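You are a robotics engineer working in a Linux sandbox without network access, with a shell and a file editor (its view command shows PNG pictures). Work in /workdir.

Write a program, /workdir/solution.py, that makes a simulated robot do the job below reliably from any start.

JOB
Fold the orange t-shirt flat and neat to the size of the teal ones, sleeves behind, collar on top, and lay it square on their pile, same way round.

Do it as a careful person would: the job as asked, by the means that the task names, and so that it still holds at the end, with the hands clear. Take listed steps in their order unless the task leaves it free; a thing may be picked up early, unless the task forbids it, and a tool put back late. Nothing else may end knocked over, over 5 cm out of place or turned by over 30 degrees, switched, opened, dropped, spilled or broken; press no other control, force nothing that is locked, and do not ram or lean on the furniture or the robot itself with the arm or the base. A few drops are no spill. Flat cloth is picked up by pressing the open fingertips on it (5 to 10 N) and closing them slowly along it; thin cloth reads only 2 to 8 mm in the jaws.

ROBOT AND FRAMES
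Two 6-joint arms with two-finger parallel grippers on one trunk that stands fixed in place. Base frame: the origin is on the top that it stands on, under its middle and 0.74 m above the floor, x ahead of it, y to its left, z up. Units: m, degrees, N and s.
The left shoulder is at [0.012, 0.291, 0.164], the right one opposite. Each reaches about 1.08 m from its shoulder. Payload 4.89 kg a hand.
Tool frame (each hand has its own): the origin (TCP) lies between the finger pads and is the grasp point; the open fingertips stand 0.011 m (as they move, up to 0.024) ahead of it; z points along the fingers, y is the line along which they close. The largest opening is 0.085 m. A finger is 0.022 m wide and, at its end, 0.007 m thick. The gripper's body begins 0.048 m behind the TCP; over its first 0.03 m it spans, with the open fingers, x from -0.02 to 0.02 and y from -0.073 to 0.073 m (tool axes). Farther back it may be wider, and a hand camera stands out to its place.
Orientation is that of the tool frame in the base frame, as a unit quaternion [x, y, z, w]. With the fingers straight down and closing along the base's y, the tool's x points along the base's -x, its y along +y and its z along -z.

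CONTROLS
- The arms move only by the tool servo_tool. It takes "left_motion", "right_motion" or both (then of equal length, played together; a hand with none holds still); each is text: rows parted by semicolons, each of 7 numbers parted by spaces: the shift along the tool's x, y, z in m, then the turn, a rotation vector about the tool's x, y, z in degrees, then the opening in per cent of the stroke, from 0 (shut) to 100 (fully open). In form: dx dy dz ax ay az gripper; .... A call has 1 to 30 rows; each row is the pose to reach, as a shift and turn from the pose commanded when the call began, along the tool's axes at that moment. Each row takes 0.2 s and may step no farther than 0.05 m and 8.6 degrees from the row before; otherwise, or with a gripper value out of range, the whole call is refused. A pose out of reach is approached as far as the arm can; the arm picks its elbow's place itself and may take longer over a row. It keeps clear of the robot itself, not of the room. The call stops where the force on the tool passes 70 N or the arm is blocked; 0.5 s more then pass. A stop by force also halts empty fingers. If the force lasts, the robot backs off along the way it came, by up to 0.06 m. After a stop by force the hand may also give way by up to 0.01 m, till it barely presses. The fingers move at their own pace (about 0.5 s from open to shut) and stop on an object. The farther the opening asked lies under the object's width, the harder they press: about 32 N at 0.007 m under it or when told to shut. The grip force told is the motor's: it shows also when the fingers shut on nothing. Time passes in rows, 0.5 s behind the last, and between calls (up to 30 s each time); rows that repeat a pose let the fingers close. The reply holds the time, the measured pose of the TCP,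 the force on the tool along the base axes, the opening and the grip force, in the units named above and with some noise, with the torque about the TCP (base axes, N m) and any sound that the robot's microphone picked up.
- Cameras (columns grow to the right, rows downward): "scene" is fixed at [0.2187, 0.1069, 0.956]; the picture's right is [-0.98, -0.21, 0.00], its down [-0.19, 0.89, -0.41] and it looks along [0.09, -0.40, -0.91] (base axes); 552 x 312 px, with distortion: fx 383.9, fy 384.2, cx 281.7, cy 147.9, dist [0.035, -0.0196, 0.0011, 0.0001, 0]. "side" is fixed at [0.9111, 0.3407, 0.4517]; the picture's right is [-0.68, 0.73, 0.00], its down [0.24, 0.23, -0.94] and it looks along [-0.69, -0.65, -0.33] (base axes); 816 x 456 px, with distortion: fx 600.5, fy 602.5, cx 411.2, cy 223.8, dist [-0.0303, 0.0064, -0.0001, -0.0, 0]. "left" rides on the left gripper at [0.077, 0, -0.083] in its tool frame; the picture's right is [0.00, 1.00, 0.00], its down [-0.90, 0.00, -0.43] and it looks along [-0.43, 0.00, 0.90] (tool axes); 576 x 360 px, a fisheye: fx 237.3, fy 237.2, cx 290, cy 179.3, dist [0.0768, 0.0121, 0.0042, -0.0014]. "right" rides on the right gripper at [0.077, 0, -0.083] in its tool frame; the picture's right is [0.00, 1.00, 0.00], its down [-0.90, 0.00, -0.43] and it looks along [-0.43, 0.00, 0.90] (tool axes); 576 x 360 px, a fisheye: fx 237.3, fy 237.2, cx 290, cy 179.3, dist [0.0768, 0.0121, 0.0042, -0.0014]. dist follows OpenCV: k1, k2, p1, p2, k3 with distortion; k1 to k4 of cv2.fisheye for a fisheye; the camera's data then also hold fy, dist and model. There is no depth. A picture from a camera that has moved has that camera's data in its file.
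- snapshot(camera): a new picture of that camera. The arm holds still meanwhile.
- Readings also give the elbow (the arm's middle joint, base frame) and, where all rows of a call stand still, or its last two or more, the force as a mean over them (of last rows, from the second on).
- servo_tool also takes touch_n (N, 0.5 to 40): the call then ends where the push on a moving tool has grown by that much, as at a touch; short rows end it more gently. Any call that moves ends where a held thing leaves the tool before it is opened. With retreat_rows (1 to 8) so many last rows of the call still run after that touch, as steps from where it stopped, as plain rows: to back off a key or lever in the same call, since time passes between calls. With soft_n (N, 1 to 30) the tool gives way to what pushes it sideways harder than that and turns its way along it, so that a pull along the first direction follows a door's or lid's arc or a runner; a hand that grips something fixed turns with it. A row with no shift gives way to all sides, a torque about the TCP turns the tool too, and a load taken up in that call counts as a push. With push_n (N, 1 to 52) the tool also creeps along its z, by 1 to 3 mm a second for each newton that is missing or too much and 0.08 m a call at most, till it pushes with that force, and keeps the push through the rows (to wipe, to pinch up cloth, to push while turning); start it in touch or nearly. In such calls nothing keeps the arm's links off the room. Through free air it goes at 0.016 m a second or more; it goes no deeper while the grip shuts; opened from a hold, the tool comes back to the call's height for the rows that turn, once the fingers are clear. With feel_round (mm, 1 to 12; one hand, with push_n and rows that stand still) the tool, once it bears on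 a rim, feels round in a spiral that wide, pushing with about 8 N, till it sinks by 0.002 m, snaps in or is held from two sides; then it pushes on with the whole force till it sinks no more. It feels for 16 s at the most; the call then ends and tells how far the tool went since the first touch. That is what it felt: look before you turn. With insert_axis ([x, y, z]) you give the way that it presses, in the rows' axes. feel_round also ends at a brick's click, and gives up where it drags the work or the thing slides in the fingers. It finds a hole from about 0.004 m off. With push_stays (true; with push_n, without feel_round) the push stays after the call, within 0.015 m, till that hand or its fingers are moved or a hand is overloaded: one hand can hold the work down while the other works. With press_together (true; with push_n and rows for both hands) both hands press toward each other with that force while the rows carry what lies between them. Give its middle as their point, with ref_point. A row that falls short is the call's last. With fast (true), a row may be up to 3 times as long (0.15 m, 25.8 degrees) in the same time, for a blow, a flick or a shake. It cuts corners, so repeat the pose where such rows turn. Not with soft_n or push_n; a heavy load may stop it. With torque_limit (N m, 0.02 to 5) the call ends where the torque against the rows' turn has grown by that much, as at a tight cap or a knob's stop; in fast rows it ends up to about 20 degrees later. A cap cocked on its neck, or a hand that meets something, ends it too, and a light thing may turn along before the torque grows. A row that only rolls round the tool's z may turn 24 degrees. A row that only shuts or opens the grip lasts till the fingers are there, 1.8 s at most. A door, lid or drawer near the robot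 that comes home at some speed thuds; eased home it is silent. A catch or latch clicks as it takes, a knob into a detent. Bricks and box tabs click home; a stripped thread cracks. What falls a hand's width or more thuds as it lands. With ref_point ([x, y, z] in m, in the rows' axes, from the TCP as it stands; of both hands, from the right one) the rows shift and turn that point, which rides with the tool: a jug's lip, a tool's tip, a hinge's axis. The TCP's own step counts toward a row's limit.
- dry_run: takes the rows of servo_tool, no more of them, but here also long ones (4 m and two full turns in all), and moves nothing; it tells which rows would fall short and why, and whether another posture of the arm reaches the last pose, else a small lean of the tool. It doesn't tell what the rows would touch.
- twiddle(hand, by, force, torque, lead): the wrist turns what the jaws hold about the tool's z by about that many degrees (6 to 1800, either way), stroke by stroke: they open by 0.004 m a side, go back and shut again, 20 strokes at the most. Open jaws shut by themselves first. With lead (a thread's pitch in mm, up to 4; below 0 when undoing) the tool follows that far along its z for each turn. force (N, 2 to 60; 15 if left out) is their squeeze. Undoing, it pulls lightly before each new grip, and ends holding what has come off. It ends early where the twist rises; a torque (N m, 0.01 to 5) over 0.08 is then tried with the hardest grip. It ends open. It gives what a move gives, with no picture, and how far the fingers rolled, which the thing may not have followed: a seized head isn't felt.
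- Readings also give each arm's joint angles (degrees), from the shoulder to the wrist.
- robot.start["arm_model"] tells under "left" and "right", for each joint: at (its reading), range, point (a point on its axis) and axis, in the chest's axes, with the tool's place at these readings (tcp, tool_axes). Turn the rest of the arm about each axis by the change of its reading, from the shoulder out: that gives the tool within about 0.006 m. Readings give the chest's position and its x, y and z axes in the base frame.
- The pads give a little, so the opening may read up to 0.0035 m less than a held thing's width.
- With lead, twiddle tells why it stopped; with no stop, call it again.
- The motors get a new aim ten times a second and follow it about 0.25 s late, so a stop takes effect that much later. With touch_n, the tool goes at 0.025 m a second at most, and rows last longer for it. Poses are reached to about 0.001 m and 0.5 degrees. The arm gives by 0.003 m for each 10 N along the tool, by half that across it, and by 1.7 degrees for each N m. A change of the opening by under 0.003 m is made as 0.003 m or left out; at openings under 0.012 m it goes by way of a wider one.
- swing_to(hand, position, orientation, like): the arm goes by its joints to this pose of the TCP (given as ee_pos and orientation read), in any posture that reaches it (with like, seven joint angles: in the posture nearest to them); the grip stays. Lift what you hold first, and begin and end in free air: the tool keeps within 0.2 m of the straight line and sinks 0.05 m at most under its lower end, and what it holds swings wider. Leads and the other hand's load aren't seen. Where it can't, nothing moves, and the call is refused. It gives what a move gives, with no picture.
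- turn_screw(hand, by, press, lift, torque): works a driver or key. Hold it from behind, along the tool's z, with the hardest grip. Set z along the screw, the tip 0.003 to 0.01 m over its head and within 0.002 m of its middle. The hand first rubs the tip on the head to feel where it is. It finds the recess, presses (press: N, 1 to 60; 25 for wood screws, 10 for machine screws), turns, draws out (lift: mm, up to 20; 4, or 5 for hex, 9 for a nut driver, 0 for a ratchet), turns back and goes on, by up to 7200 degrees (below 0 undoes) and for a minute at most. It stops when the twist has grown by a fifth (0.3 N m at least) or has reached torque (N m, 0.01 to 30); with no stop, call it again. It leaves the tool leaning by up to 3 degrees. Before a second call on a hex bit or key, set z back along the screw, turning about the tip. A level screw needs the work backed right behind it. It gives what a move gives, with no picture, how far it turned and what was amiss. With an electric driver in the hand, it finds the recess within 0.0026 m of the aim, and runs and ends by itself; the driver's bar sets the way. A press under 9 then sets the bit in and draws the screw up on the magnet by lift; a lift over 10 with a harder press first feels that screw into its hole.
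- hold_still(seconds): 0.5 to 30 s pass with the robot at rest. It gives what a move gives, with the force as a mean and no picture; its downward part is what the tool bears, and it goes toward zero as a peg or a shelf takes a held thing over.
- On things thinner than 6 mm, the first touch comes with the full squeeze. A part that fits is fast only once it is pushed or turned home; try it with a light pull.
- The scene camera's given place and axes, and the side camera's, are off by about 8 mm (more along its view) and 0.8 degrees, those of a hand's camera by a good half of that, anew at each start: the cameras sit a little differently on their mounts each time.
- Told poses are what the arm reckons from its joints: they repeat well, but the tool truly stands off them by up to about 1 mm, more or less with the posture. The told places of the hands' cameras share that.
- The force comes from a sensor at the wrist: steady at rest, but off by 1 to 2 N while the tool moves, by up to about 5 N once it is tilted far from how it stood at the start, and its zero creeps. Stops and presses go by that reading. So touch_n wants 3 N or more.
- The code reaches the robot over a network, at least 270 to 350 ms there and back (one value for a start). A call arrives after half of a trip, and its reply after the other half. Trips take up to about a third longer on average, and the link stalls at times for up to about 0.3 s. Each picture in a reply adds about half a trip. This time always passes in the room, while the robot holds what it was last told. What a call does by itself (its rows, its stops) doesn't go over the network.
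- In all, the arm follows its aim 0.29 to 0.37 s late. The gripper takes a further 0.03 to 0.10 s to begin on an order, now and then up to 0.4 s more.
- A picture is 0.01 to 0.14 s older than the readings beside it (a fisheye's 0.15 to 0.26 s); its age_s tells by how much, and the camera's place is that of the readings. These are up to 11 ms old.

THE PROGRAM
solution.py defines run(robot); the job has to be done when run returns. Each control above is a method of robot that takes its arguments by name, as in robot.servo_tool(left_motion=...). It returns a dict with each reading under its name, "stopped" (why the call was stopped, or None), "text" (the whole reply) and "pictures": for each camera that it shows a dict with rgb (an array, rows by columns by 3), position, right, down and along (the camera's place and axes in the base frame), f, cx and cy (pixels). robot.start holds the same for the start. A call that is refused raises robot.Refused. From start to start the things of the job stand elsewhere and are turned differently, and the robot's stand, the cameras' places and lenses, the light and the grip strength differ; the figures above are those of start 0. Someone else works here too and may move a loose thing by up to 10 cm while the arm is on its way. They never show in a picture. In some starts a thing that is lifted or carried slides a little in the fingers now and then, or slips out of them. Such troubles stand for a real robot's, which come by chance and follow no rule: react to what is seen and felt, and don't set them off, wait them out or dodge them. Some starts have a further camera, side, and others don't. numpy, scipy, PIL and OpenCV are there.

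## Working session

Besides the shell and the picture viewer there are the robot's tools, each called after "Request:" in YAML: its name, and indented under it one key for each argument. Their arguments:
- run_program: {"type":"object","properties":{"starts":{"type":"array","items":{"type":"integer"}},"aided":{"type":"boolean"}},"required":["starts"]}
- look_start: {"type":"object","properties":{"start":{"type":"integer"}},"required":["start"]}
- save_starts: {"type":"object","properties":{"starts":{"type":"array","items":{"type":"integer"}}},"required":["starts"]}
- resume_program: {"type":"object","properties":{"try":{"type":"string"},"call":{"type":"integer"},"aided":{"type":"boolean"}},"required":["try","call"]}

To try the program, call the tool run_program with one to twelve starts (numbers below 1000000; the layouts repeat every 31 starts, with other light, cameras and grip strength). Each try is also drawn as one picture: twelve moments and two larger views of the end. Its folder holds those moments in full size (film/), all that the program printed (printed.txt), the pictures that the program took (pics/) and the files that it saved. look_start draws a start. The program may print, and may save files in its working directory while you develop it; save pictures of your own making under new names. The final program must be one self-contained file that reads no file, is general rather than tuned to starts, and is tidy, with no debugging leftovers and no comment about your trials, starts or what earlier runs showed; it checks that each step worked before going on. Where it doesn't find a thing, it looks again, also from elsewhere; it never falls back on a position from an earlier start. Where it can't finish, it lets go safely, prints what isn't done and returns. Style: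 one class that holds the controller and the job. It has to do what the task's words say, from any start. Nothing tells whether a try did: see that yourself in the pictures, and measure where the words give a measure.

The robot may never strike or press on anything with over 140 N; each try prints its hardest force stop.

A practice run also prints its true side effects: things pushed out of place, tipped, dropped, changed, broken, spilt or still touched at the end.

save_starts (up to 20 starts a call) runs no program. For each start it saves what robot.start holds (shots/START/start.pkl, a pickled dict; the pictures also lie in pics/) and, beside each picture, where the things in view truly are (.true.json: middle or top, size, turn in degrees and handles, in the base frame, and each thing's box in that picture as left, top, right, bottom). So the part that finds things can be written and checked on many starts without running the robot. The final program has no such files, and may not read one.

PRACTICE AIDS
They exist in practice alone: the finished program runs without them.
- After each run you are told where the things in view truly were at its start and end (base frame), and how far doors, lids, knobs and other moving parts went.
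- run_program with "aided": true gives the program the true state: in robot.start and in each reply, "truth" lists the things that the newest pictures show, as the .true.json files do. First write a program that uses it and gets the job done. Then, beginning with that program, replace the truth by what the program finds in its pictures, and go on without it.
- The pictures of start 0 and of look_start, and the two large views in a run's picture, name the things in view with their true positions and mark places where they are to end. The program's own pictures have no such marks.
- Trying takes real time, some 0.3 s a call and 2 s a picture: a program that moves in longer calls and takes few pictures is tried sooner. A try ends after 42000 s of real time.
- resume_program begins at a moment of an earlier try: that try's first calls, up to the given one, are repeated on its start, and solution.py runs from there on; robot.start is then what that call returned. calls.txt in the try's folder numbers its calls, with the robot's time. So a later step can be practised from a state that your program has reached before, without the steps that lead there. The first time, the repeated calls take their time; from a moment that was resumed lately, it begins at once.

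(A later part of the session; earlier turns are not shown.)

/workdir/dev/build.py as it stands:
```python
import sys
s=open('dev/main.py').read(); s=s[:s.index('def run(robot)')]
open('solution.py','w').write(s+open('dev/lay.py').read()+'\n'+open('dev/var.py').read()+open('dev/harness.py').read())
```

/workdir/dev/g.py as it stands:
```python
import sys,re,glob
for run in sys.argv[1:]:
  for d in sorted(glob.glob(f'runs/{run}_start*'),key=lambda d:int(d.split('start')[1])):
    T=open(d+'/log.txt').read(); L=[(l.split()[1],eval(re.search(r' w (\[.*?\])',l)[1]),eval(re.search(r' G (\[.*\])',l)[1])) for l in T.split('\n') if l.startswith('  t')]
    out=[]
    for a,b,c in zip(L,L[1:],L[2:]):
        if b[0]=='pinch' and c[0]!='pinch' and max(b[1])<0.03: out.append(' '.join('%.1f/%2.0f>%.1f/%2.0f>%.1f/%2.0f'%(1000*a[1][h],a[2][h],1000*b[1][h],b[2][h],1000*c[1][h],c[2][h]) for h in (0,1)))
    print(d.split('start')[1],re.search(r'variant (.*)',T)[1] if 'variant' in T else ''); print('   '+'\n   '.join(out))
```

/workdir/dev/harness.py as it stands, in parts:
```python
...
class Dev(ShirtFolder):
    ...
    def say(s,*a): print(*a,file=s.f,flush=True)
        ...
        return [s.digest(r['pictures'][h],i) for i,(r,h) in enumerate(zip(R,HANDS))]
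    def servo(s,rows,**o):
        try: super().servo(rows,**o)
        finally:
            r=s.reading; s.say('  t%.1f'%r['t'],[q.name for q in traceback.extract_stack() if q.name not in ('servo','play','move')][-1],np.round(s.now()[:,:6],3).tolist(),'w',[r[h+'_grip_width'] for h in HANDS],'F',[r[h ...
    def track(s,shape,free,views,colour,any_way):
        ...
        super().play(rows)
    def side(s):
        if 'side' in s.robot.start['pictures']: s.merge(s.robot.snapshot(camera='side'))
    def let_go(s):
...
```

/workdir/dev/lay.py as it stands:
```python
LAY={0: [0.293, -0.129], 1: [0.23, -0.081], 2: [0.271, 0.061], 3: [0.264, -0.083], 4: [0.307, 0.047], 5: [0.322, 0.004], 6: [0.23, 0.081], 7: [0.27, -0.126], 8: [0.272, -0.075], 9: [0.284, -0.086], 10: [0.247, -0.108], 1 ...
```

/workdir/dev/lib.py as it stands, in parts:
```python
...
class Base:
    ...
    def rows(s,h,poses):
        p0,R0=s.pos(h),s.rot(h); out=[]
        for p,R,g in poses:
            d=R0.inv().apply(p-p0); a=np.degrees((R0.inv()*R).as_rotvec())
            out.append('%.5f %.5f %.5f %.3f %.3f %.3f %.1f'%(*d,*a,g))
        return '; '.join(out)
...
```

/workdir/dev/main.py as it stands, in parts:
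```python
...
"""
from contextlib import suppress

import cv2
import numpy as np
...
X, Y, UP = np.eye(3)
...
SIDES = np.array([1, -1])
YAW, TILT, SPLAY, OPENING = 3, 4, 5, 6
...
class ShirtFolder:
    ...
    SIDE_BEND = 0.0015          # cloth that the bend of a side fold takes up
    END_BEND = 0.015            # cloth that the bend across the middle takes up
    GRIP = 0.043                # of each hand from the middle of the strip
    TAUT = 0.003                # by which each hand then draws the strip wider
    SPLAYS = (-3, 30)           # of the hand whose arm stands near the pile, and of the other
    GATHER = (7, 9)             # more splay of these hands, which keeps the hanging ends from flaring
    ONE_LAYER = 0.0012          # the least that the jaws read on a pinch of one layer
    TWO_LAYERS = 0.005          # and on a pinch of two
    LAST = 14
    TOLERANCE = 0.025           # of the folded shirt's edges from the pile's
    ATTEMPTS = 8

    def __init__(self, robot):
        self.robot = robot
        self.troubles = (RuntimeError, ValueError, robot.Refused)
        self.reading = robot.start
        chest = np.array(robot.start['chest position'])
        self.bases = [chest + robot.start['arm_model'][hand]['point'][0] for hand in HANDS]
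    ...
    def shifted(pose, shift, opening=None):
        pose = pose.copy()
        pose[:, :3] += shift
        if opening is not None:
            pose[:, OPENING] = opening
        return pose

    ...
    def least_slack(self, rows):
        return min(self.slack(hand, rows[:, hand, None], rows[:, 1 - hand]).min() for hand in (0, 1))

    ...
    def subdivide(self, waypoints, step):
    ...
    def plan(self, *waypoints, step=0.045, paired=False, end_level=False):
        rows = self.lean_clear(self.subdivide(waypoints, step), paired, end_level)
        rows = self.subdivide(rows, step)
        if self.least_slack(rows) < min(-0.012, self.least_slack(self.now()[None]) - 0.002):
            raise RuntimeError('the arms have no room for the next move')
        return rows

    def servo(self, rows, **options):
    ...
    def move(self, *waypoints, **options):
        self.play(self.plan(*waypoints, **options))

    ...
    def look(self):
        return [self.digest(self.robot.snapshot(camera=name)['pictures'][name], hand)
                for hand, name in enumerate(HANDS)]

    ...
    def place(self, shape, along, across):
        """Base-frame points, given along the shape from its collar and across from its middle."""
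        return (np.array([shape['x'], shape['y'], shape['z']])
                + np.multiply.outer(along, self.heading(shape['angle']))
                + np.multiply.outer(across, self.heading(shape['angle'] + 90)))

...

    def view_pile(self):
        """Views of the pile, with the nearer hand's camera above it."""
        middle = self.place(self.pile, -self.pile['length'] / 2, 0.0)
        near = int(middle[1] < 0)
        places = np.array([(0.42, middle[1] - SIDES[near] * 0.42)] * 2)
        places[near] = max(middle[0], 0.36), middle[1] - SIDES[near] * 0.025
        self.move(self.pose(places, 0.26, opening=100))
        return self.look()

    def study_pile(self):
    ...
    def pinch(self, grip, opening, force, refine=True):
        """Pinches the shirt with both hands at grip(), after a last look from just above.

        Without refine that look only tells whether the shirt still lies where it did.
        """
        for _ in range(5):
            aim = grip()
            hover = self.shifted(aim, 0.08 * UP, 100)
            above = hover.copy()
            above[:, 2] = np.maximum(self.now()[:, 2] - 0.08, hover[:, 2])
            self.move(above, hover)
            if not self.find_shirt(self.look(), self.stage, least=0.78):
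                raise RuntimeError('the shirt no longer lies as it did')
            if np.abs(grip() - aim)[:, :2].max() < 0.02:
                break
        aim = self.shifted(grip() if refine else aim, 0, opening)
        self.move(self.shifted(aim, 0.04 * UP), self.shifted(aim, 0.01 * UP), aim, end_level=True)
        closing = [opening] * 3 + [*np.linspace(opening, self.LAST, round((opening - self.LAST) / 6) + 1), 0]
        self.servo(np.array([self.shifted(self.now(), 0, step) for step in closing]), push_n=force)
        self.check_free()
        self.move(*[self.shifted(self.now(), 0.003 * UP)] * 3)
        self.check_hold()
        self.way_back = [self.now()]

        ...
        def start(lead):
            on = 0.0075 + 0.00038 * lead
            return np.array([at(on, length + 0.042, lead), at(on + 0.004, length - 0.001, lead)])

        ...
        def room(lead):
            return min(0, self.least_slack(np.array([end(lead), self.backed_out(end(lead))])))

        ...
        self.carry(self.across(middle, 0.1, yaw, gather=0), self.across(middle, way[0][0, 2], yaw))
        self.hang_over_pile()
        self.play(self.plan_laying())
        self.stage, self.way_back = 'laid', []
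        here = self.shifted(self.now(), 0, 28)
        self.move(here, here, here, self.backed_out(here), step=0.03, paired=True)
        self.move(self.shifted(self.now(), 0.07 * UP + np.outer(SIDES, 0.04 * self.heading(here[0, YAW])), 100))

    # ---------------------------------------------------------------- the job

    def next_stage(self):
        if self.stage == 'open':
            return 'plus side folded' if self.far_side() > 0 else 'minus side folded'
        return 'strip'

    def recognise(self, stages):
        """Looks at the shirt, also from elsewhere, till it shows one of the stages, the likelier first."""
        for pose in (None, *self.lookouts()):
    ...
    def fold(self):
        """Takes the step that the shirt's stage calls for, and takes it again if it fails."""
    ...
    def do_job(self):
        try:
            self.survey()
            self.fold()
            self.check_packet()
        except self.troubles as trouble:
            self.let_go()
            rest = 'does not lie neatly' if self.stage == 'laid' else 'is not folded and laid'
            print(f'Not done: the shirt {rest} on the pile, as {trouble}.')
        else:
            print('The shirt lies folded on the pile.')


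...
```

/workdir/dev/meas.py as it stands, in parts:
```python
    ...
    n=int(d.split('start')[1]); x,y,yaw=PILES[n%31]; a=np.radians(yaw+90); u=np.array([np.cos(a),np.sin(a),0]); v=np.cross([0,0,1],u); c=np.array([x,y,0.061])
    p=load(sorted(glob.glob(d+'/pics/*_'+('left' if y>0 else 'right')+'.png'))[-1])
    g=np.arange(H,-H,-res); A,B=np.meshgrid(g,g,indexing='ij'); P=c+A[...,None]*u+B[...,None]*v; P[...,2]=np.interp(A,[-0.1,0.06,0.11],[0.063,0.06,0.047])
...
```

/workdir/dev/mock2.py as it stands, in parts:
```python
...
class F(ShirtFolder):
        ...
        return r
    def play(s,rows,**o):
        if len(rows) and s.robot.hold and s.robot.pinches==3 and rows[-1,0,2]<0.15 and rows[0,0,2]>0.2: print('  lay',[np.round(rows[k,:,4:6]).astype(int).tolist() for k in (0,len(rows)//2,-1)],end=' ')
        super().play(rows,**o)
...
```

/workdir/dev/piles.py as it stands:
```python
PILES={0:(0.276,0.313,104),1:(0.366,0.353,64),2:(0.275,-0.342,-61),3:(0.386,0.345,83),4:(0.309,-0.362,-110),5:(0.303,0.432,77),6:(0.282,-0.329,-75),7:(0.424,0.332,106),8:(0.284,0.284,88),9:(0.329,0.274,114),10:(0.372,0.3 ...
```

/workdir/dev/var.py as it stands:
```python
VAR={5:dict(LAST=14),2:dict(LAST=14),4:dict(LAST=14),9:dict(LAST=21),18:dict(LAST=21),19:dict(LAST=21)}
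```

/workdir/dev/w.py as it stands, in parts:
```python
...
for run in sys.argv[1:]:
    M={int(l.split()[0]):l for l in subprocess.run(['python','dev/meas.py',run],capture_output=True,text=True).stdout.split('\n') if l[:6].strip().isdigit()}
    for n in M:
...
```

View /workdir/dev/b.png

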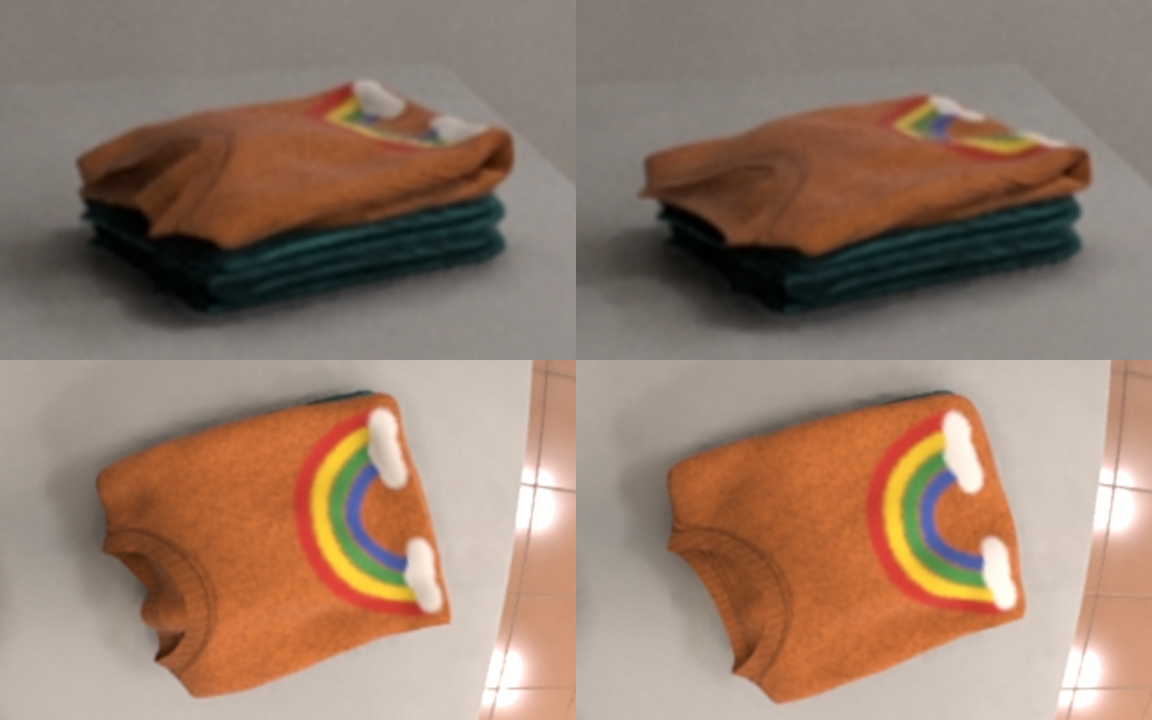

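```bash
cd /workdir && python3 - <<'E'
s=open('dev/main.py').read()
def rep(a,b):
    global s
    assert s.count(a)==1,a
    s=s.replace(a,b)
rep("    LAST = 14\n","")
rep("""        closing = [opening] * 3 + [*np.linspace(opening, self.LAST, round((opening - self.LAST) / 6) + 1), 0]
""","""        closing = [opening] * 3 + [*np.arange(opening, 0.45 * opening, -6), 0]
""")
rep('''        Without refine that look only tells whether the shirt still lies where it did.
''','''        Without refine that look only tells whether the shirt still lies where it did. The jaws
        gather the cloth slowly and make the last stretch in one step, which gives the full squeeze.
''')
rep('''    # ---------------------------------------------------------------- the job
''','''    def pat_flat(self):
        """Presses the folded shirt lightly all over, from its fold to its collar, wherever there is room."""
        pile = self.pile
        for along, across in product((-0.85, -0.57, -0.28), (0.0, 0.65, -0.65)):
            spot = self.place(pile, along * pile['length'], across * pile['plus_top'])
            with suppress(RuntimeError):
                self.move(self.beside(spot, pile['z'] + 0.11, 30), self.beside(spot, pile['z'] + 0.08, 30))
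                self.servo(self.plan(self.beside(spot, pile['z'] + 0.035, 30), step=0.005), touch_n=6)
                self.move(self.beside(spot, pile['z'] + 0.11, 30))

    # ---------------------------------------------------------------- the job
''')
rep('''    def view_pile(self):
        """Views of the pile, with the nearer hand's camera above it."""
        middle = self.place(self.pile, -self.pile['length'] / 2, 0.0)
        near = int(middle[1] < 0)
        places = np.array([(0.42, middle[1] - SIDES[near] * 0.42)] * 2)
        places[near] = max(middle[0], 0.36), middle[1] - SIDES[near] * 0.025
        self.move(self.pose(places, 0.26, opening=100))
        return self.look()
''','''    def pile_lookout(self):
        """Which hand is nearer to the pile, and the pose with that hand's camera above it."""
        middle = self.place(self.pile, -self.pile['length'] / 2, 0.0)
        near = int(middle[1] < 0)
        places = np.array([(0.42, middle[1] - SIDES[near] * 0.42)] * 2)
        places[near] = max(middle[0], 0.36), middle[1] - SIDES[near] * 0.025
        return near, self.pose(places, 0.26, opening=100)

    def view_pile(self):
        self.move(self.pile_lookout()[1])
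        return self.look()
''')
a=s.index('    def pat_flat('); b=s.index('    # ---------------------------------------------------------------- the job')
s=s[:a]+'''    def pat(self, spot):
        """Presses lightly on the pile with the nearer hand, which leans if it needs the room."""
        near, pose = self.pile_lookout()
        pose[near, :3], pose[near, OPENING] = spot + 0.035 * UP, 30
        for pose[near, TILT] in range(0, 50, 10):
            above, close = (self.shifted(pose, height * UP) for height in (0.075, 0.045))
            if self.least_slack(np.array([above, pose])) >= 0:
                self.move(above, close)
                self.servo(self.subdivide([pose], 0.005), touch_n=6)
                return self.move(above)

    def pat_flat(self):
        """Pats the folded shirt flat, from its fold to its collar and from its middle outwards."""
        self.move(self.pile_lookout()[1])
        for along, across in product((-0.85, -0.57, -0.28), (0.0, 0.65, -0.65)):
            self.pat(self.place(self.pile, along * self.pile['length'], across * self.pile['plus_top']))

'''+s[b:]
rep('''            self.fold()
''','''            self.fold()
            self.pat_flat()
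''')
rep('from contextlib import suppress\n','from contextlib import suppress\nfrom itertools import product\n')
open('dev/main.py','w').write(s)
s=open('dev/harness.py').read()
rep('''    def side(s):''','''    def pat_flat(s):
        s.view_pile(); s.side(); T=s.T.get('orange'); s.say('BEFORE',T); super().pat_flat()
    def side(s):''')
rep("if 'side' in s.robot.start['pictures']:","if s.T and 'side' in s.robot.start['pictures']:")
open('dev/harness.py','w').write(s)
s=open('dev/meas.py').read()
rep("+'.png'))[-1])","+'.png'))[int(sys.argv[2]) if len(sys.argv)>2 else -1])")
open('dev/meas.py','w').write(s)
s=open('dev/mock2.py').read()
rep("    def play(s,rows,**o):","""    def servo(s,rows,**o):
        if 'touch_n' in o: print(int(np.abs(rows[-1,:,4]).max()),end=' ')
        super().servo(rows,**o)
    def play(s,rows,**o):""")
open('dev/mock2.py','w').write(s)
E
echo 'VAR={}' > dev/var.py; python3 dev/mock2.py 0 1 2 4 6 8 14 18 19; python3 dev/build.py; python3 -c "print([136400+31*37*j+L for j,L in enumerate([0,2,6,7,8,11,14,15,16,18,19,4])], 136400%31)"
```

```text
  lay [[[45, 4], [45, 39]], [[45, 4], [45, 39]], [[45, -1], [45, 32]]] 0 0 0 10 10 20 30 20 30 The shirt lies folded on the pile.
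0 ok t 124 calls 56 snaps 22 cpu 8
  lay [[[15, 4], [15, 39]], [[30, 4], [30, 39]], [[45, -1], [45, 32]]] 0 0 0 0 0 0 10 10 0 The shirt lies folded on the pile.
1 ok t 126 calls 56 snaps 22 cpu 8
  lay [[[0, 39], [0, 4]], [[12, 33], [12, 3]], [[50, 32], [50, -1]]] 20 20 30 10 10 10 0 The shirt lies folded on the pile.
2 ok t 112 calls 50 snaps 22 cpu 8
  lay [[[0, 39], [0, 4]], [[5, 39], [5, 4]], [[25, 32], [25, -1]]] 30 20 30 10 10 20 0 0 0 The shirt lies folded on the pile.
4 ok t 124 calls 56 snaps 22 cpu 8
  lay [[[0, 39], [0, 4]], [[10, 39], [10, 4]], [[40, 32], [40, -1]]] 40 30 30 20 20 20 0 0 0 The shirt lies folded on the pile.
6 ok t 124 calls 56 snaps 22 cpu 10
  lay [[[45, 4], [45, 39]], [[45, 3], [45, 38]], [[45, -1], [45, 32]]] 0 0 0 10 0 10 20 20 30 The shirt lies folded on the pile.
8 ok t 123 calls 56 snaps 22 cpu 6
  lay [[[45, 4], [45, 39]], [[45, 3], [45, 38]], [[45, -1], [45, 32]]] 0 0 0 10 10 0 30 30 20 The shirt lies folded on the pile.
14 ok t 127 calls 57 snaps 22 cpu 7
  lay [[[15, 4], [15, 39]], [[10, 4], [10, 39]], [[5, -1], [5, 32]]] 0 0 0 0 0 0 0 0 0 The shirt lies folded on the pile.
18 ok t 127 calls 57 snaps 24 cpu 7
  lay [[[45, 4], [45, 39]], [[45, 3], [45, 38]], [[45, -1], [45, 32]]] 0 0 0 20 10 20 30 30 30 The shirt lies folded on the pile.
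19 ok t 124 calls 56 snaps 22 cpu 9
[136400, 137549, 138700, 139848, 140996, 142146, 143296, 144444, 145592, 146741, 147889, 149021] 0
```

```bash
cd /workdir && python3 - <<'E'
s=open('dev/main.py').read()
a=s.index('    def pat(self'); b=s.index('    def pat_flat(')
s=s[:a]+'''    def pat(self, spot):
        """Presses lightly on the pile with the nearer hand, which leans if it needs the room."""
        near, pose = self.pile_lookout()
        pose[near, :3], pose[near, OPENING] = spot + 0.035 * UP, 30
        rise = np.outer(np.arange(2) == near, UP)
        for tilt in range(0, 50, 10):
            pose[near, TILT] = tilt
            above = self.shifted(pose, 0.075 * rise)
            if self.least_slack(np.array([above, pose])) >= 0:
                self.move(above, self.shifted(pose, 0.045 * rise))
                self.servo(self.subdivide([pose], 0.005), touch_n=6)
                self.move(above)
                return

'''+s[b:]
open('dev/main.py','w').write(s)
E
python3 dev/mock2.py 0 2; python3 dev/build.py
```

```text
  lay [[[45, 4], [45, 39]], [[45, 4], [45, 39]], [[45, -1], [45, 32]]] 0 0 0 10 10 20 30 20 30 The shirt lies folded on the pile.
0 ok t 123 calls 56 snaps 22 cpu 8
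  lay [[[0, 39], [0, 4]], [[12, 33], [12, 3]], [[50, 32], [50, -1]]] 20 20 30 10 10 10 0 The shirt lies folded on the pile.
2 ok t 112 calls 50 snaps 22 cpu 8
```

Request:
run_program:
  starts: [136400,137549,138700,139848,140996,142146,143296,144444,145592,146741,147889,149021]
  aided: true

```text
start 136400: the program ran to its end; ended at 164 s after 85 calls; force stops 0; side effects: none; picture: runs/033_start136400/film.png
truly, at the start (base frame, m): orange t-shirt middle [0.293, -0.129, 0.002], its own corners (two of the hem, then the upper outer ends) [[0.388, 0.14, 0.002], [0.068, 0.047, 0.002], [0.082, -0.309, 0.003], [0.567, -0.169, 0.003]], the middle of its top edge [0.349, -0.324, 0.002], 100% lying open; folded teal t-shirt middle [0.276, 0.313, 0.031], turned 104.0 degrees; folded teal t-shirt middle [0.274, 0.315, 0.01], turned 101.0 degrees
truly, at the end (base frame, m): orange t-shirt middle [0.298, 0.315, 0.053], its own corners (two of the hem, then the upper outer ends) [[0.201, 0.286, 0.047], [0.2, 0.334, 0.048], [0.247, 0.259, 0.059], [0.255, 0.319, 0.047]], the middle of its top edge [0.197, 0.277, 0.046], 28% lying open; folded teal t-shirt middle [0.276, 0.313, 0.031], turned 104.0 degrees; folded teal t-shirt middle [0.274, 0.315, 0.01], turned 101.0 degrees
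The shirt lies folded on the pile.

start 137549: the program ran to its end; ended at 145 s after 79 calls; force stops 0; side effects: none; picture: runs/033_start137549/film.png
truly, at the start (base frame, m): orange t-shirt middle [0.271, 0.061, 0.002], its own corners (two of the hem, then the upper outer ends) [[0.094, -0.162, 0.002], [0.427, -0.178, 0.002], [0.529, 0.164, 0.003], [0.025, 0.186, 0.002]], the middle of its top edge [0.281, 0.264, 0.002], 100% lying open; folded teal t-shirt middle [0.275, -0.342, 0.031], turned -61.0 degrees; folded teal t-shirt middle [0.278, -0.353, 0.01], turned -64.0 degrees
truly, at the end (base frame, m): orange t-shirt middle [0.26, -0.349, 0.054], its own corners (two of the hem, then the upper outer ends) [[0.322, -0.26, 0.046], [0.343, -0.335, 0.053], [0.282, -0.296, 0.05], [0.313, -0.377, 0.055]], the middle of its top edge [0.368, -0.299, 0.043], 28% lying open; folded teal t-shirt middle [0.275, -0.342, 0.031], turned -61.0 degrees; folded teal t-shirt middle [0.278, -0.353, 0.01], turned -64.0 degrees
The shirt lies folded on the pile.

start 138700: the program ran to its end; ended at 164 s after 85 calls; force stops 0; side effects: none; picture: runs/033_start138700/film.png
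truly, at the start (base frame, m): orange t-shirt middle [0.23, 0.081, 0.002], its own corners (two of the hem, then the upper outer ends) [[0.077, -0.16, 0.002], [0.409, -0.14, 0.002], [0.475, 0.21, 0.003], [-0.029, 0.181, 0.003]], the middle of its top edge [0.218, 0.284, 0.002], 100% lying open; folded teal t-shirt middle [0.282, -0.329, 0.031], turned -75.0 degrees; folded teal t-shirt middle [0.284, -0.331, 0.01], turned -78.0 degrees
truly, at the end (base frame, m): orange t-shirt middle [0.264, -0.33, 0.053], its own corners (two of the hem, then the upper outer ends) [[0.34, -0.271, 0.048], [0.366, -0.33, 0.049], [0.28, -0.287, 0.052], [0.327, -0.354, 0.055]], the middle of its top edge [0.376, -0.304, 0.043], 28% lying open; folded teal t-shirt middle [0.282, -0.329, 0.031], turned -75.0 degrees; folded teal t-shirt middle [0.284, -0.331, 0.01], turned -78.0 degrees
The shirt lies folded on the pile.

start 139848: the program ran to its end; ended at 166 s after 85 calls; force stops 0; side effects: none; picture: runs/033_start139848/film.png
truly, at the start (base frame, m): orange t-shirt middle [0.27, -0.126, 0.002], its own corners (two of the hem, then the upper outer ends) [[0.503, 0.039, 0.002], [0.188, 0.147, 0.002], [-0.006, -0.152, 0.003], [0.471, -0.316, 0.003]], the middle of its top edge [0.204, -0.318, 0.002], 100% lying open; folded teal t-shirt middle [0.424, 0.331, 0.031], turned 106.0 degrees; folded teal t-shirt middle [0.422, 0.335, 0.01], turned 104.0 degrees
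truly, at the end (base frame, m): orange t-shirt middle [0.436, 0.336, 0.053], its own corners (two of the hem, then the upper outer ends) [[0.347, 0.297, 0.051], [0.367, 0.352, 0.053], [0.387, 0.287, 0.058], [0.41, 0.311, 0.047]], the middle of its top edge [0.325, 0.309, 0.043], 29% lying open; folded teal t-shirt middle [0.424, 0.331, 0.031], turned 106.0 degrees; folded teal t-shirt middle [0.422, 0.335, 0.01], turned 104.0 degrees
The shirt lies folded on the pile.

start 140996: the program ran to its end; ended at 168 s after 85 calls; force stops 0; side effects: none; picture: runs/033_start140996/film.png
truly, at the start (base frame, m): orange t-shirt middle [0.272, -0.075, 0.002], its own corners (two of the hem, then the upper outer ends) [[0.444, 0.152, 0.002], [0.111, 0.161, 0.002], [0.017, -0.183, 0.003], [0.521, -0.196, 0.003]], the middle of its top edge [0.267, -0.278, 0.002], 100% lying open
truly, at the end (base frame, m): orange t-shirt middle [0.299, 0.283, 0.054], its own corners (two of the hem, then the upper outer ends) [[0.216, 0.267, 0.045], [0.228, 0.313, 0.05], [0.239, 0.239, 0.061], [0.274, 0.329, 0.051]], the middle of its top edge [0.185, 0.286, 0.043], 27% lying open; folded teal t-shirt middle [0.283, 0.284, 0.031], turned 88.0 degrees; folded teal t-shirt middle [0.285, 0.295, 0.01], turned 86.0 degrees
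The shirt lies folded on the pile.

start 142146: the program ran to its end; ended at 170 s after 85 calls; force stops 0; side effects: none; picture: runs/033_start142146/film.png
truly, at the start (base frame, m): orange t-shirt middle [0.233, -0.059, 0.002], its own corners (two of the hem, then the upper outer ends) [[0.405, 0.168, 0.002], [0.073, 0.177, 0.002], [-0.022, -0.167, 0.003], [0.482, -0.18, 0.003]], the middle of its top edge [0.228, -0.262, 0.002], 100% lying open; folded teal t-shirt middle [0.346, 0.378, 0.031], turned 79.0 degrees; folded teal t-shirt middle [0.349, 0.39, 0.01], turned 76.0 degrees
truly, at the end (base frame, m): orange t-shirt middle [0.361, 0.378, 0.054], its own corners (two of the hem, then the upper outer ends) [[0.285, 0.382, 0.052], [0.291, 0.428, 0.046], [0.295, 0.347, 0.062], [0.316, 0.381, 0.049]], the middle of its top edge [0.253, 0.404, 0.043], 29% lying open; folded teal t-shirt middle [0.346, 0.378, 0.031], turned 79.0 degrees; folded teal t-shirt middle [0.349, 0.39, 0.01], turned 76.0 degrees
The shirt lies folded on the pile.

start 143296: the program ran to its end; ended at 164 s after 86 calls; force stops 0; side effects: none; picture: runs/033_start143296/film.png
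truly, at the start (base frame, m): orange t-shirt middle [0.319, -0.108, 0.002], its own corners (two of the hem, then the upper outer ends) [[0.499, 0.113, 0.002], [0.166, 0.133, 0.002], [0.06, -0.208, 0.003], [0.564, -0.237, 0.003]], the middle of its top edge [0.307, -0.311, 0.002], 100% lying open; folded teal t-shirt middle [0.29, 0.316, 0.031], turned 62.0 degrees; folded teal t-shirt middle [0.296, 0.318, 0.01], turned 59.0 degrees
truly, at the end (base frame, m): orange t-shirt middle [0.299, 0.302, 0.052], its own corners (two of the hem, then the upper outer ends) [[0.195, 0.321, 0.047], [0.234, 0.37, 0.051], [0.232, 0.294, 0.056], [0.28, 0.372, 0.051]], the middle of its top edge [0.195, 0.345, 0.043], 28% lying open; folded teal t-shirt middle [0.29, 0.316, 0.031], turned 62.0 degrees; folded teal t-shirt middle [0.296, 0.318, 0.01], turned 59.0 degrees
The shirt lies folded on the pile.

start 144444: the program ran to its end; ended at 160 s after 85 calls; force stops 0; side effects: none; picture: runs/033_start144444/film.png
truly, at the start (base frame, m): orange t-shirt middle [0.317, -0.014, 0.002], its own corners (two of the hem, then the upper outer ends) [[0.513, 0.193, 0.002], [0.183, 0.237, 0.002], [0.052, -0.094, 0.003], [0.552, -0.161, 0.003]], the middle of its top edge [0.29, -0.215, 0.002], 100% lying open; folded teal t-shirt middle [0.305, 0.378, 0.031], turned 108.0 degrees; folded teal t-shirt middle [0.303, 0.383, 0.01], turned 106.0 degrees
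truly, at the end (base frame, m): orange t-shirt middle [0.32, 0.377, 0.053], its own corners (two of the hem, then the upper outer ends) [[0.249, 0.323, 0.043], [0.234, 0.381, 0.049], [0.289, 0.322, 0.064], [0.257, 0.404, 0.054]], the middle of its top edge [0.212, 0.34, 0.043], 29% lying open; folded teal t-shirt middle [0.305, 0.378, 0.031], turned 108.0 degrees; folded teal t-shirt middle [0.303, 0.383, 0.01], turned 106.0 degrees
The shirt lies folded on the pile.

start 145592: the program ran to its end; ended at 173 s after 85 calls; force stops 0; side effects: none; picture: runs/033_start145592/film.png
truly, at the start (base frame, m): orange t-shirt middle [0.237, -0.069, 0.002], its own corners (two of the hem, then the upper outer ends) [[0.429, 0.142, 0.002], [0.099, 0.18, 0.002], [-0.027, -0.154, 0.003], [0.475, -0.212, 0.003]], the middle of its top edge [0.214, -0.271, 0.002], 100% lying open; folded teal t-shirt middle [0.348, 0.378, 0.031], turned 116.0 degrees
truly, at the end (base frame, m): orange t-shirt middle [0.361, 0.385, 0.053], its own corners (two of the hem, then the upper outer ends) [[0.291, 0.317, 0.047], [0.27, 0.373, 0.047], [0.335, 0.328, 0.063], [0.321, 0.37, 0.054]], the middle of its top edge [0.258, 0.341, 0.043], 29% lying open; folded teal t-shirt middle [0.348, 0.378, 0.031], turned 116.0 degrees; folded teal t-shirt middle [0.346, 0.389, 0.01], turned 114.0 degrees
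The shirt lies folded on the pile.

start 146741: the program ran to its end; ended at 191 s after 88 calls; force stops 0; side effects: none; picture: runs/033_start146741/film.png
truly, at the start (base frame, m): orange t-shirt middle [0.296, 0.041, 0.002], its own corners (two of the hem, then the upper outer ends) [[0.455, 0.278, 0.002], [0.123, 0.267, 0.002], [0.048, -0.082, 0.003], [0.552, -0.066, 0.003]], the middle of its top edge [0.303, -0.162, 0.002], 100% lying open; folded teal t-shirt middle [0.396, 0.45, 0.031], turned 109.0 degrees; folded teal t-shirt middle [0.394, 0.456, 0.01], turned 107.0 degrees
truly, at the end (base frame, m): orange t-shirt middle [0.408, 0.45, 0.053], its own corners (two of the hem, then the upper outer ends) [[0.347, 0.405, 0.049], [0.315, 0.451, 0.049], [0.353, 0.399, 0.061], [0.344, 0.471, 0.052]], the middle of its top edge [0.307, 0.404, 0.043], 28% lying open; folded teal t-shirt middle [0.396, 0.45, 0.031], turned 109.0 degrees; folded teal t-shirt middle [0.394, 0.456, 0.01], turned 107.0 degrees
The shirt lies folded on the pile.

start 147889: the program ran to its end; ended at 164 s after 85 calls; force stops 0; side effects: none; picture: runs/033_start147889/film.png
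truly, at the start (base frame, m): orange t-shirt middle [0.234, -0.113, 0.002], its own corners (two of the hem, then the upper outer ends) [[0.414, 0.108, 0.002], [0.082, 0.128, 0.002], [-0.025, -0.212, 0.003], [0.478, -0.243, 0.003]], the middle of its top edge [0.221, -0.315, 0.002], 100% lying open
truly, at the end (base frame, m): orange t-shirt middle [0.284, 0.321, 0.055], its own corners (two of the hem, then the upper outer ends) [[0.224, 0.312, 0.048], [0.208, 0.352, 0.049], [0.224, 0.288, 0.059], [0.221, 0.333, 0.049]], the middle of its top edge [0.184, 0.32, 0.043], 27% lying open; folded teal t-shirt middle [0.269, 0.324, 0.031], turned 91.0 degrees; folded teal t-shirt middle [0.27, 0.333, 0.01], turned 88.0 degrees
The shirt lies folded on the pile.

start 149021: the program ran to its end; ended at 160 s after 85 calls; force stops 0; side effects: none; picture: runs/033_start149021/film.png
truly, at the start (base frame, m): orange t-shirt middle [0.307, 0.047, 0.002], its own corners (two of the hem, then the upper outer ends) [[0.147, -0.189, 0.002], [0.48, -0.18, 0.002], [0.556, 0.169, 0.003], [0.051, 0.155, 0.003]], the middle of its top edge [0.301, 0.25, 0.002], 100% lying open; folded teal t-shirt middle [0.309, -0.362, 0.031], turned -110.0 degrees; folded teal t-shirt middle [0.304, -0.366, 0.01], turned -113.0 degrees
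truly, at the end (base frame, m): orange t-shirt middle [0.3, -0.354, 0.055], its own corners (two of the hem, then the upper outer ends) [[0.382, -0.369, 0.053], [0.377, -0.408, 0.05], [0.35, -0.319, 0.052], [0.314, -0.42, 0.06]], the middle of its top edge [0.405, -0.388, 0.044], 27% lying open; folded teal t-shirt middle [0.309, -0.362, 0.031], turned -110.0 degrees; folded teal t-shirt middle [0.304, -0.366, 0.01], turned -113.0 degrees
The shirt lies folded on the pile.
```

```bash
cd /workdir; echo BEFORE; python3 dev/meas.py 033 -3; cp dev/a.png dev/b.png; echo AFTER; python3 dev/meas.py 033; grep -h "^BEFORE" runs/033_*/log.txt | grep -o "'top_z': [0-9.]*" | tr '\n' ' '; echo; grep -h "^OVERHANG" runs/033_*/log.txt; python3 dev/g.py 033
```

```text
BEFORE
136400 L0  u -127  89 v  -91 102 size 216x192 an  1 W 172 185 189 fill 86 z71 neck 85 16 44 45 
137549 L2  u -110 115 v  -95  80 size 222x175 an -2 W 158 159 171 fill 88 z78 neck 102 -7 0 50 
138700 L6  u -119 120 v -100  96 size 235x197 an  2 W 182 188 195 fill 91 z78 neck 97 -0 0 35 
139848 L7  u -113 115 v -100  98 size 223x195 an -3 W 182 189 194 fill 90 z71 neck 101 -6 14 25 
140996 L8  u -124 103 v  -98  93 size 226x190 an -3 W 167 183 182 fill 86 z74 neck 98 1 44 45 
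142146 L11 u -120 109 v -107  91 size 229x198 an  0 W 179 191 198 fill 88 z72 neck 96 -8 25 45 
143296 L14 u -120 105 v  -94 100 size 224x195 an  3 W 168 182 191 fill 83 z72 neck 97 19 45 45 
144444 L15 u -119 115 v  -97  99 size 234x196 an  0 W 180 191 195 fill 90 z73 neck 100 7 45 40 
145592 L16 u -120 108 v -102  96 size 227x197 an -2 W 175 186 194 fill 87 z73 neck 97 -6 24 20 
146741 L18 u -114 109 v  -93  97 size 221x191 an  2 W 162 177 188 fill 86 z71 neck 99 15 14 5 
147889 L19 u -115 108 v -100  92 size 222x190 an -3 W 174 184 189 fill 89 z76 neck 85 3 44 45 
149021 L4  u -110 115 v  -76 103 size 223x178 an  2 W 169 169 175 fill 89 z75 neck 99 8 0 25 
mean [-118.  109.  -96.   96.  225.  191.   -0.  172.  182.  188.   88.]
AFTER
136400 L0  u -129  94 v  -91 101 size 223x192 an  0 W 177 189 188 fill 85 z71 neck 85 16 44 45 
137549 L2  u -111 116 v  -98  80 size 224x178 an -2 W 159 163 178 fill 87 z78 neck 102 -7 0 50 
138700 L6  u -120 120 v -103  96 size 239x199 an  1 W 182 188 199 fill 90 z78 neck 97 -0 0 35 
139848 L7  u -113 119 v  -99  98 size 228x194 an -3 W 181 189 191 fill 91 z71 neck 101 -6 14 25 
140996 L8  u -123 105 v -100  86 size 228x186 an  0 W 166 178 182 fill 88 z74 neck 98 1 44 45 
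142146 L11 u -118 113 v -110  88 size 231x197 an -0 W 180 189 196 fill 88 z72 neck 96 -8 25 45 
143296 L14 u -120 107 v  -95 100 size 227x195 an  0 W 168 184 192 fill 83 z72 neck 97 19 45 45 
144444 L15 u -122 115 v  -98  99 size 237x197 an  0 W 179 190 195 fill 89 z73 neck 100 7 45 40 
145592 L16 u -120 109 v -104  93 size 229x197 an  0 W 174 186 194 fill 87 z73 neck 97 -6 24 20 
146741 L18 u -116 112 v  -96 101 size 226x199 an  4 W 164 183 195 fill 84 z71 neck 99 15 14 5 
147889 L19 u -116 114 v -106  87 size 230x190 an -2 W 172 183 187 fill 87 z76 neck 85 3 44 45 
149021 L4  u -109 117 v  -81  98 size 226x179 an  0 W 167 174 177 fill 90 z75 neck 99 8 0 25 
mean [-118.  112.  -98.   94.  229.  192.   -0.  172.  183.  190.   87.]
'top_z': 0.086 'top_z': 0.086 'top_z': 0.092 'top_z': 0.08 'top_z': 0.082 'top_z': 0.079 'top_z': 0.077 'top_z': 0.082 'top_z': 0.078 'top_z': 0.082 'top_z': 0.085 'top_z': 0.085 
OVERHANG [-21.  13.   8.   5.]
OVERHANG [ 5. 10. -1.  2.]
OVERHANG [-2. 12.  7.  2.]
OVERHANG [-3.  8.  4. 12.]
OVERHANG [-6.  8.  2.  4.]
OVERHANG [-5.  9. -1. 14.]
OVERHANG [-4.  9. 16. -0.]
OVERHANG [-8.  6.  9.  0.]
OVERHANG [-6.  9.  6.  9.]
OVERHANG [ 1.  6. 10.  6.]
OVERHANG [-9.  3.  1.  4.]
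OVERHANG [ 3.  3.  1. -2.]
136400 0 {}
   3.5/27>3.5/27>3.5/26 3.3/35>3.3/35>3.3/34
   2.9/32>2.9/31>2.4/30 3.5/34>3.5/33>3.5/34
   7.3/20>7.3/20>7.3/20 6.4/22>6.4/22>6.4/22
137549 2 {}
   3.2/30>3.2/30>3.2/30 3.6/31>3.6/31>3.6/31
   3.6/32>3.6/32>3.6/32 3.2/33>3.2/31>3.2/31
   6.4/23>6.4/22>6.0/22 8.0/25>7.2/23>7.2/23
138700 6 {}
   3.2/28>3.2/28>3.2/28 4.0/20>4.0/20>4.0/20
   3.5/28>3.5/28>3.5/28 3.5/28>3.5/28>3.5/28
   8.0/14>7.7/14>7.2/12 7.2/17>7.2/16>7.2/16
139848 7 {}
   3.6/27>3.6/28>3.6/27 3.6/30>3.6/29>3.6/29
   4.3/ 4>4.3/ 4>4.1/ 4 3.2/27>3.2/28>3.2/28
   7.1/23>7.1/24>6.9/23 6.9/24>6.9/23>6.9/23
140996 8 {}
   6.1/ 3>3.4/30>3.4/31 5.3/ 4>5.3/ 3>3.4/30
   3.4/22>3.4/22>3.4/23 4.2/24>4.2/23>4.2/24
   7.2/28>7.2/28>7.2/27 6.5/22>6.5/22>6.1/21
142146 11 {}
   3.6/42>3.6/42>3.6/42 3.1/42>3.1/42>3.1/42
   3.6/42>3.6/42>3.1/41 3.1/41>3.1/41>3.1/40
   6.7/32>6.7/32>6.7/31 6.7/32>6.7/30>6.7/31
143296 14 {}
   3.9/15>3.9/15>3.9/15 3.9/16>3.9/15>3.6/16
   4.4/12>3.9/12>3.6/20 3.6/17>3.6/17>3.6/17
   8.3/18>8.3/17>7.5/16 8.1/19>7.5/19>7.3/18
144444 15 {}
   3.2/41>3.2/41>3.2/41 3.6/36>3.6/36>3.6/36
   3.6/31>3.6/31>3.6/30 3.6/38>3.6/38>3.6/38
   6.5/28>6.5/28>6.0/27 6.8/26>6.8/24>6.5/24
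145592 16 {}
   4.0/15>4.0/15>3.6/26 3.6/24>3.6/24>3.6/24
   3.6/22>3.6/22>3.2/21 3.6/26>3.6/26>3.6/25
   7.5/24>7.2/24>7.2/24 7.5/12>7.2/12>7.2/11
146741 18 {}
   5.2/ 7>5.2/ 7>4.8/ 6 3.2/45>3.2/45>3.2/45
   5.6/ 5>2.8/45>2.8/45 3.2/45>3.2/45>3.2/44
   6.0/21>6.0/21>6.0/21 7.6/36>7.6/36>7.6/35
147889 19 {}
   3.9/20>3.9/20>3.6/20 3.9/20>3.9/20>3.6/20
   3.9/17>3.9/17>3.9/16 7.2/ 2>3.6/21>3.3/21
   7.5/14>7.5/13>7.5/13 7.5/14>7.2/15>7.2/14
149021 4 {}
   3.6/29>3.6/28>3.6/29 3.6/33>3.6/32>3.3/32
   3.6/27>3.6/27>3.6/27 3.3/28>3.3/29>3.3/28
   7.6/25>7.3/24>6.9/23 6.9/25>6.9/25>6.9/25
```

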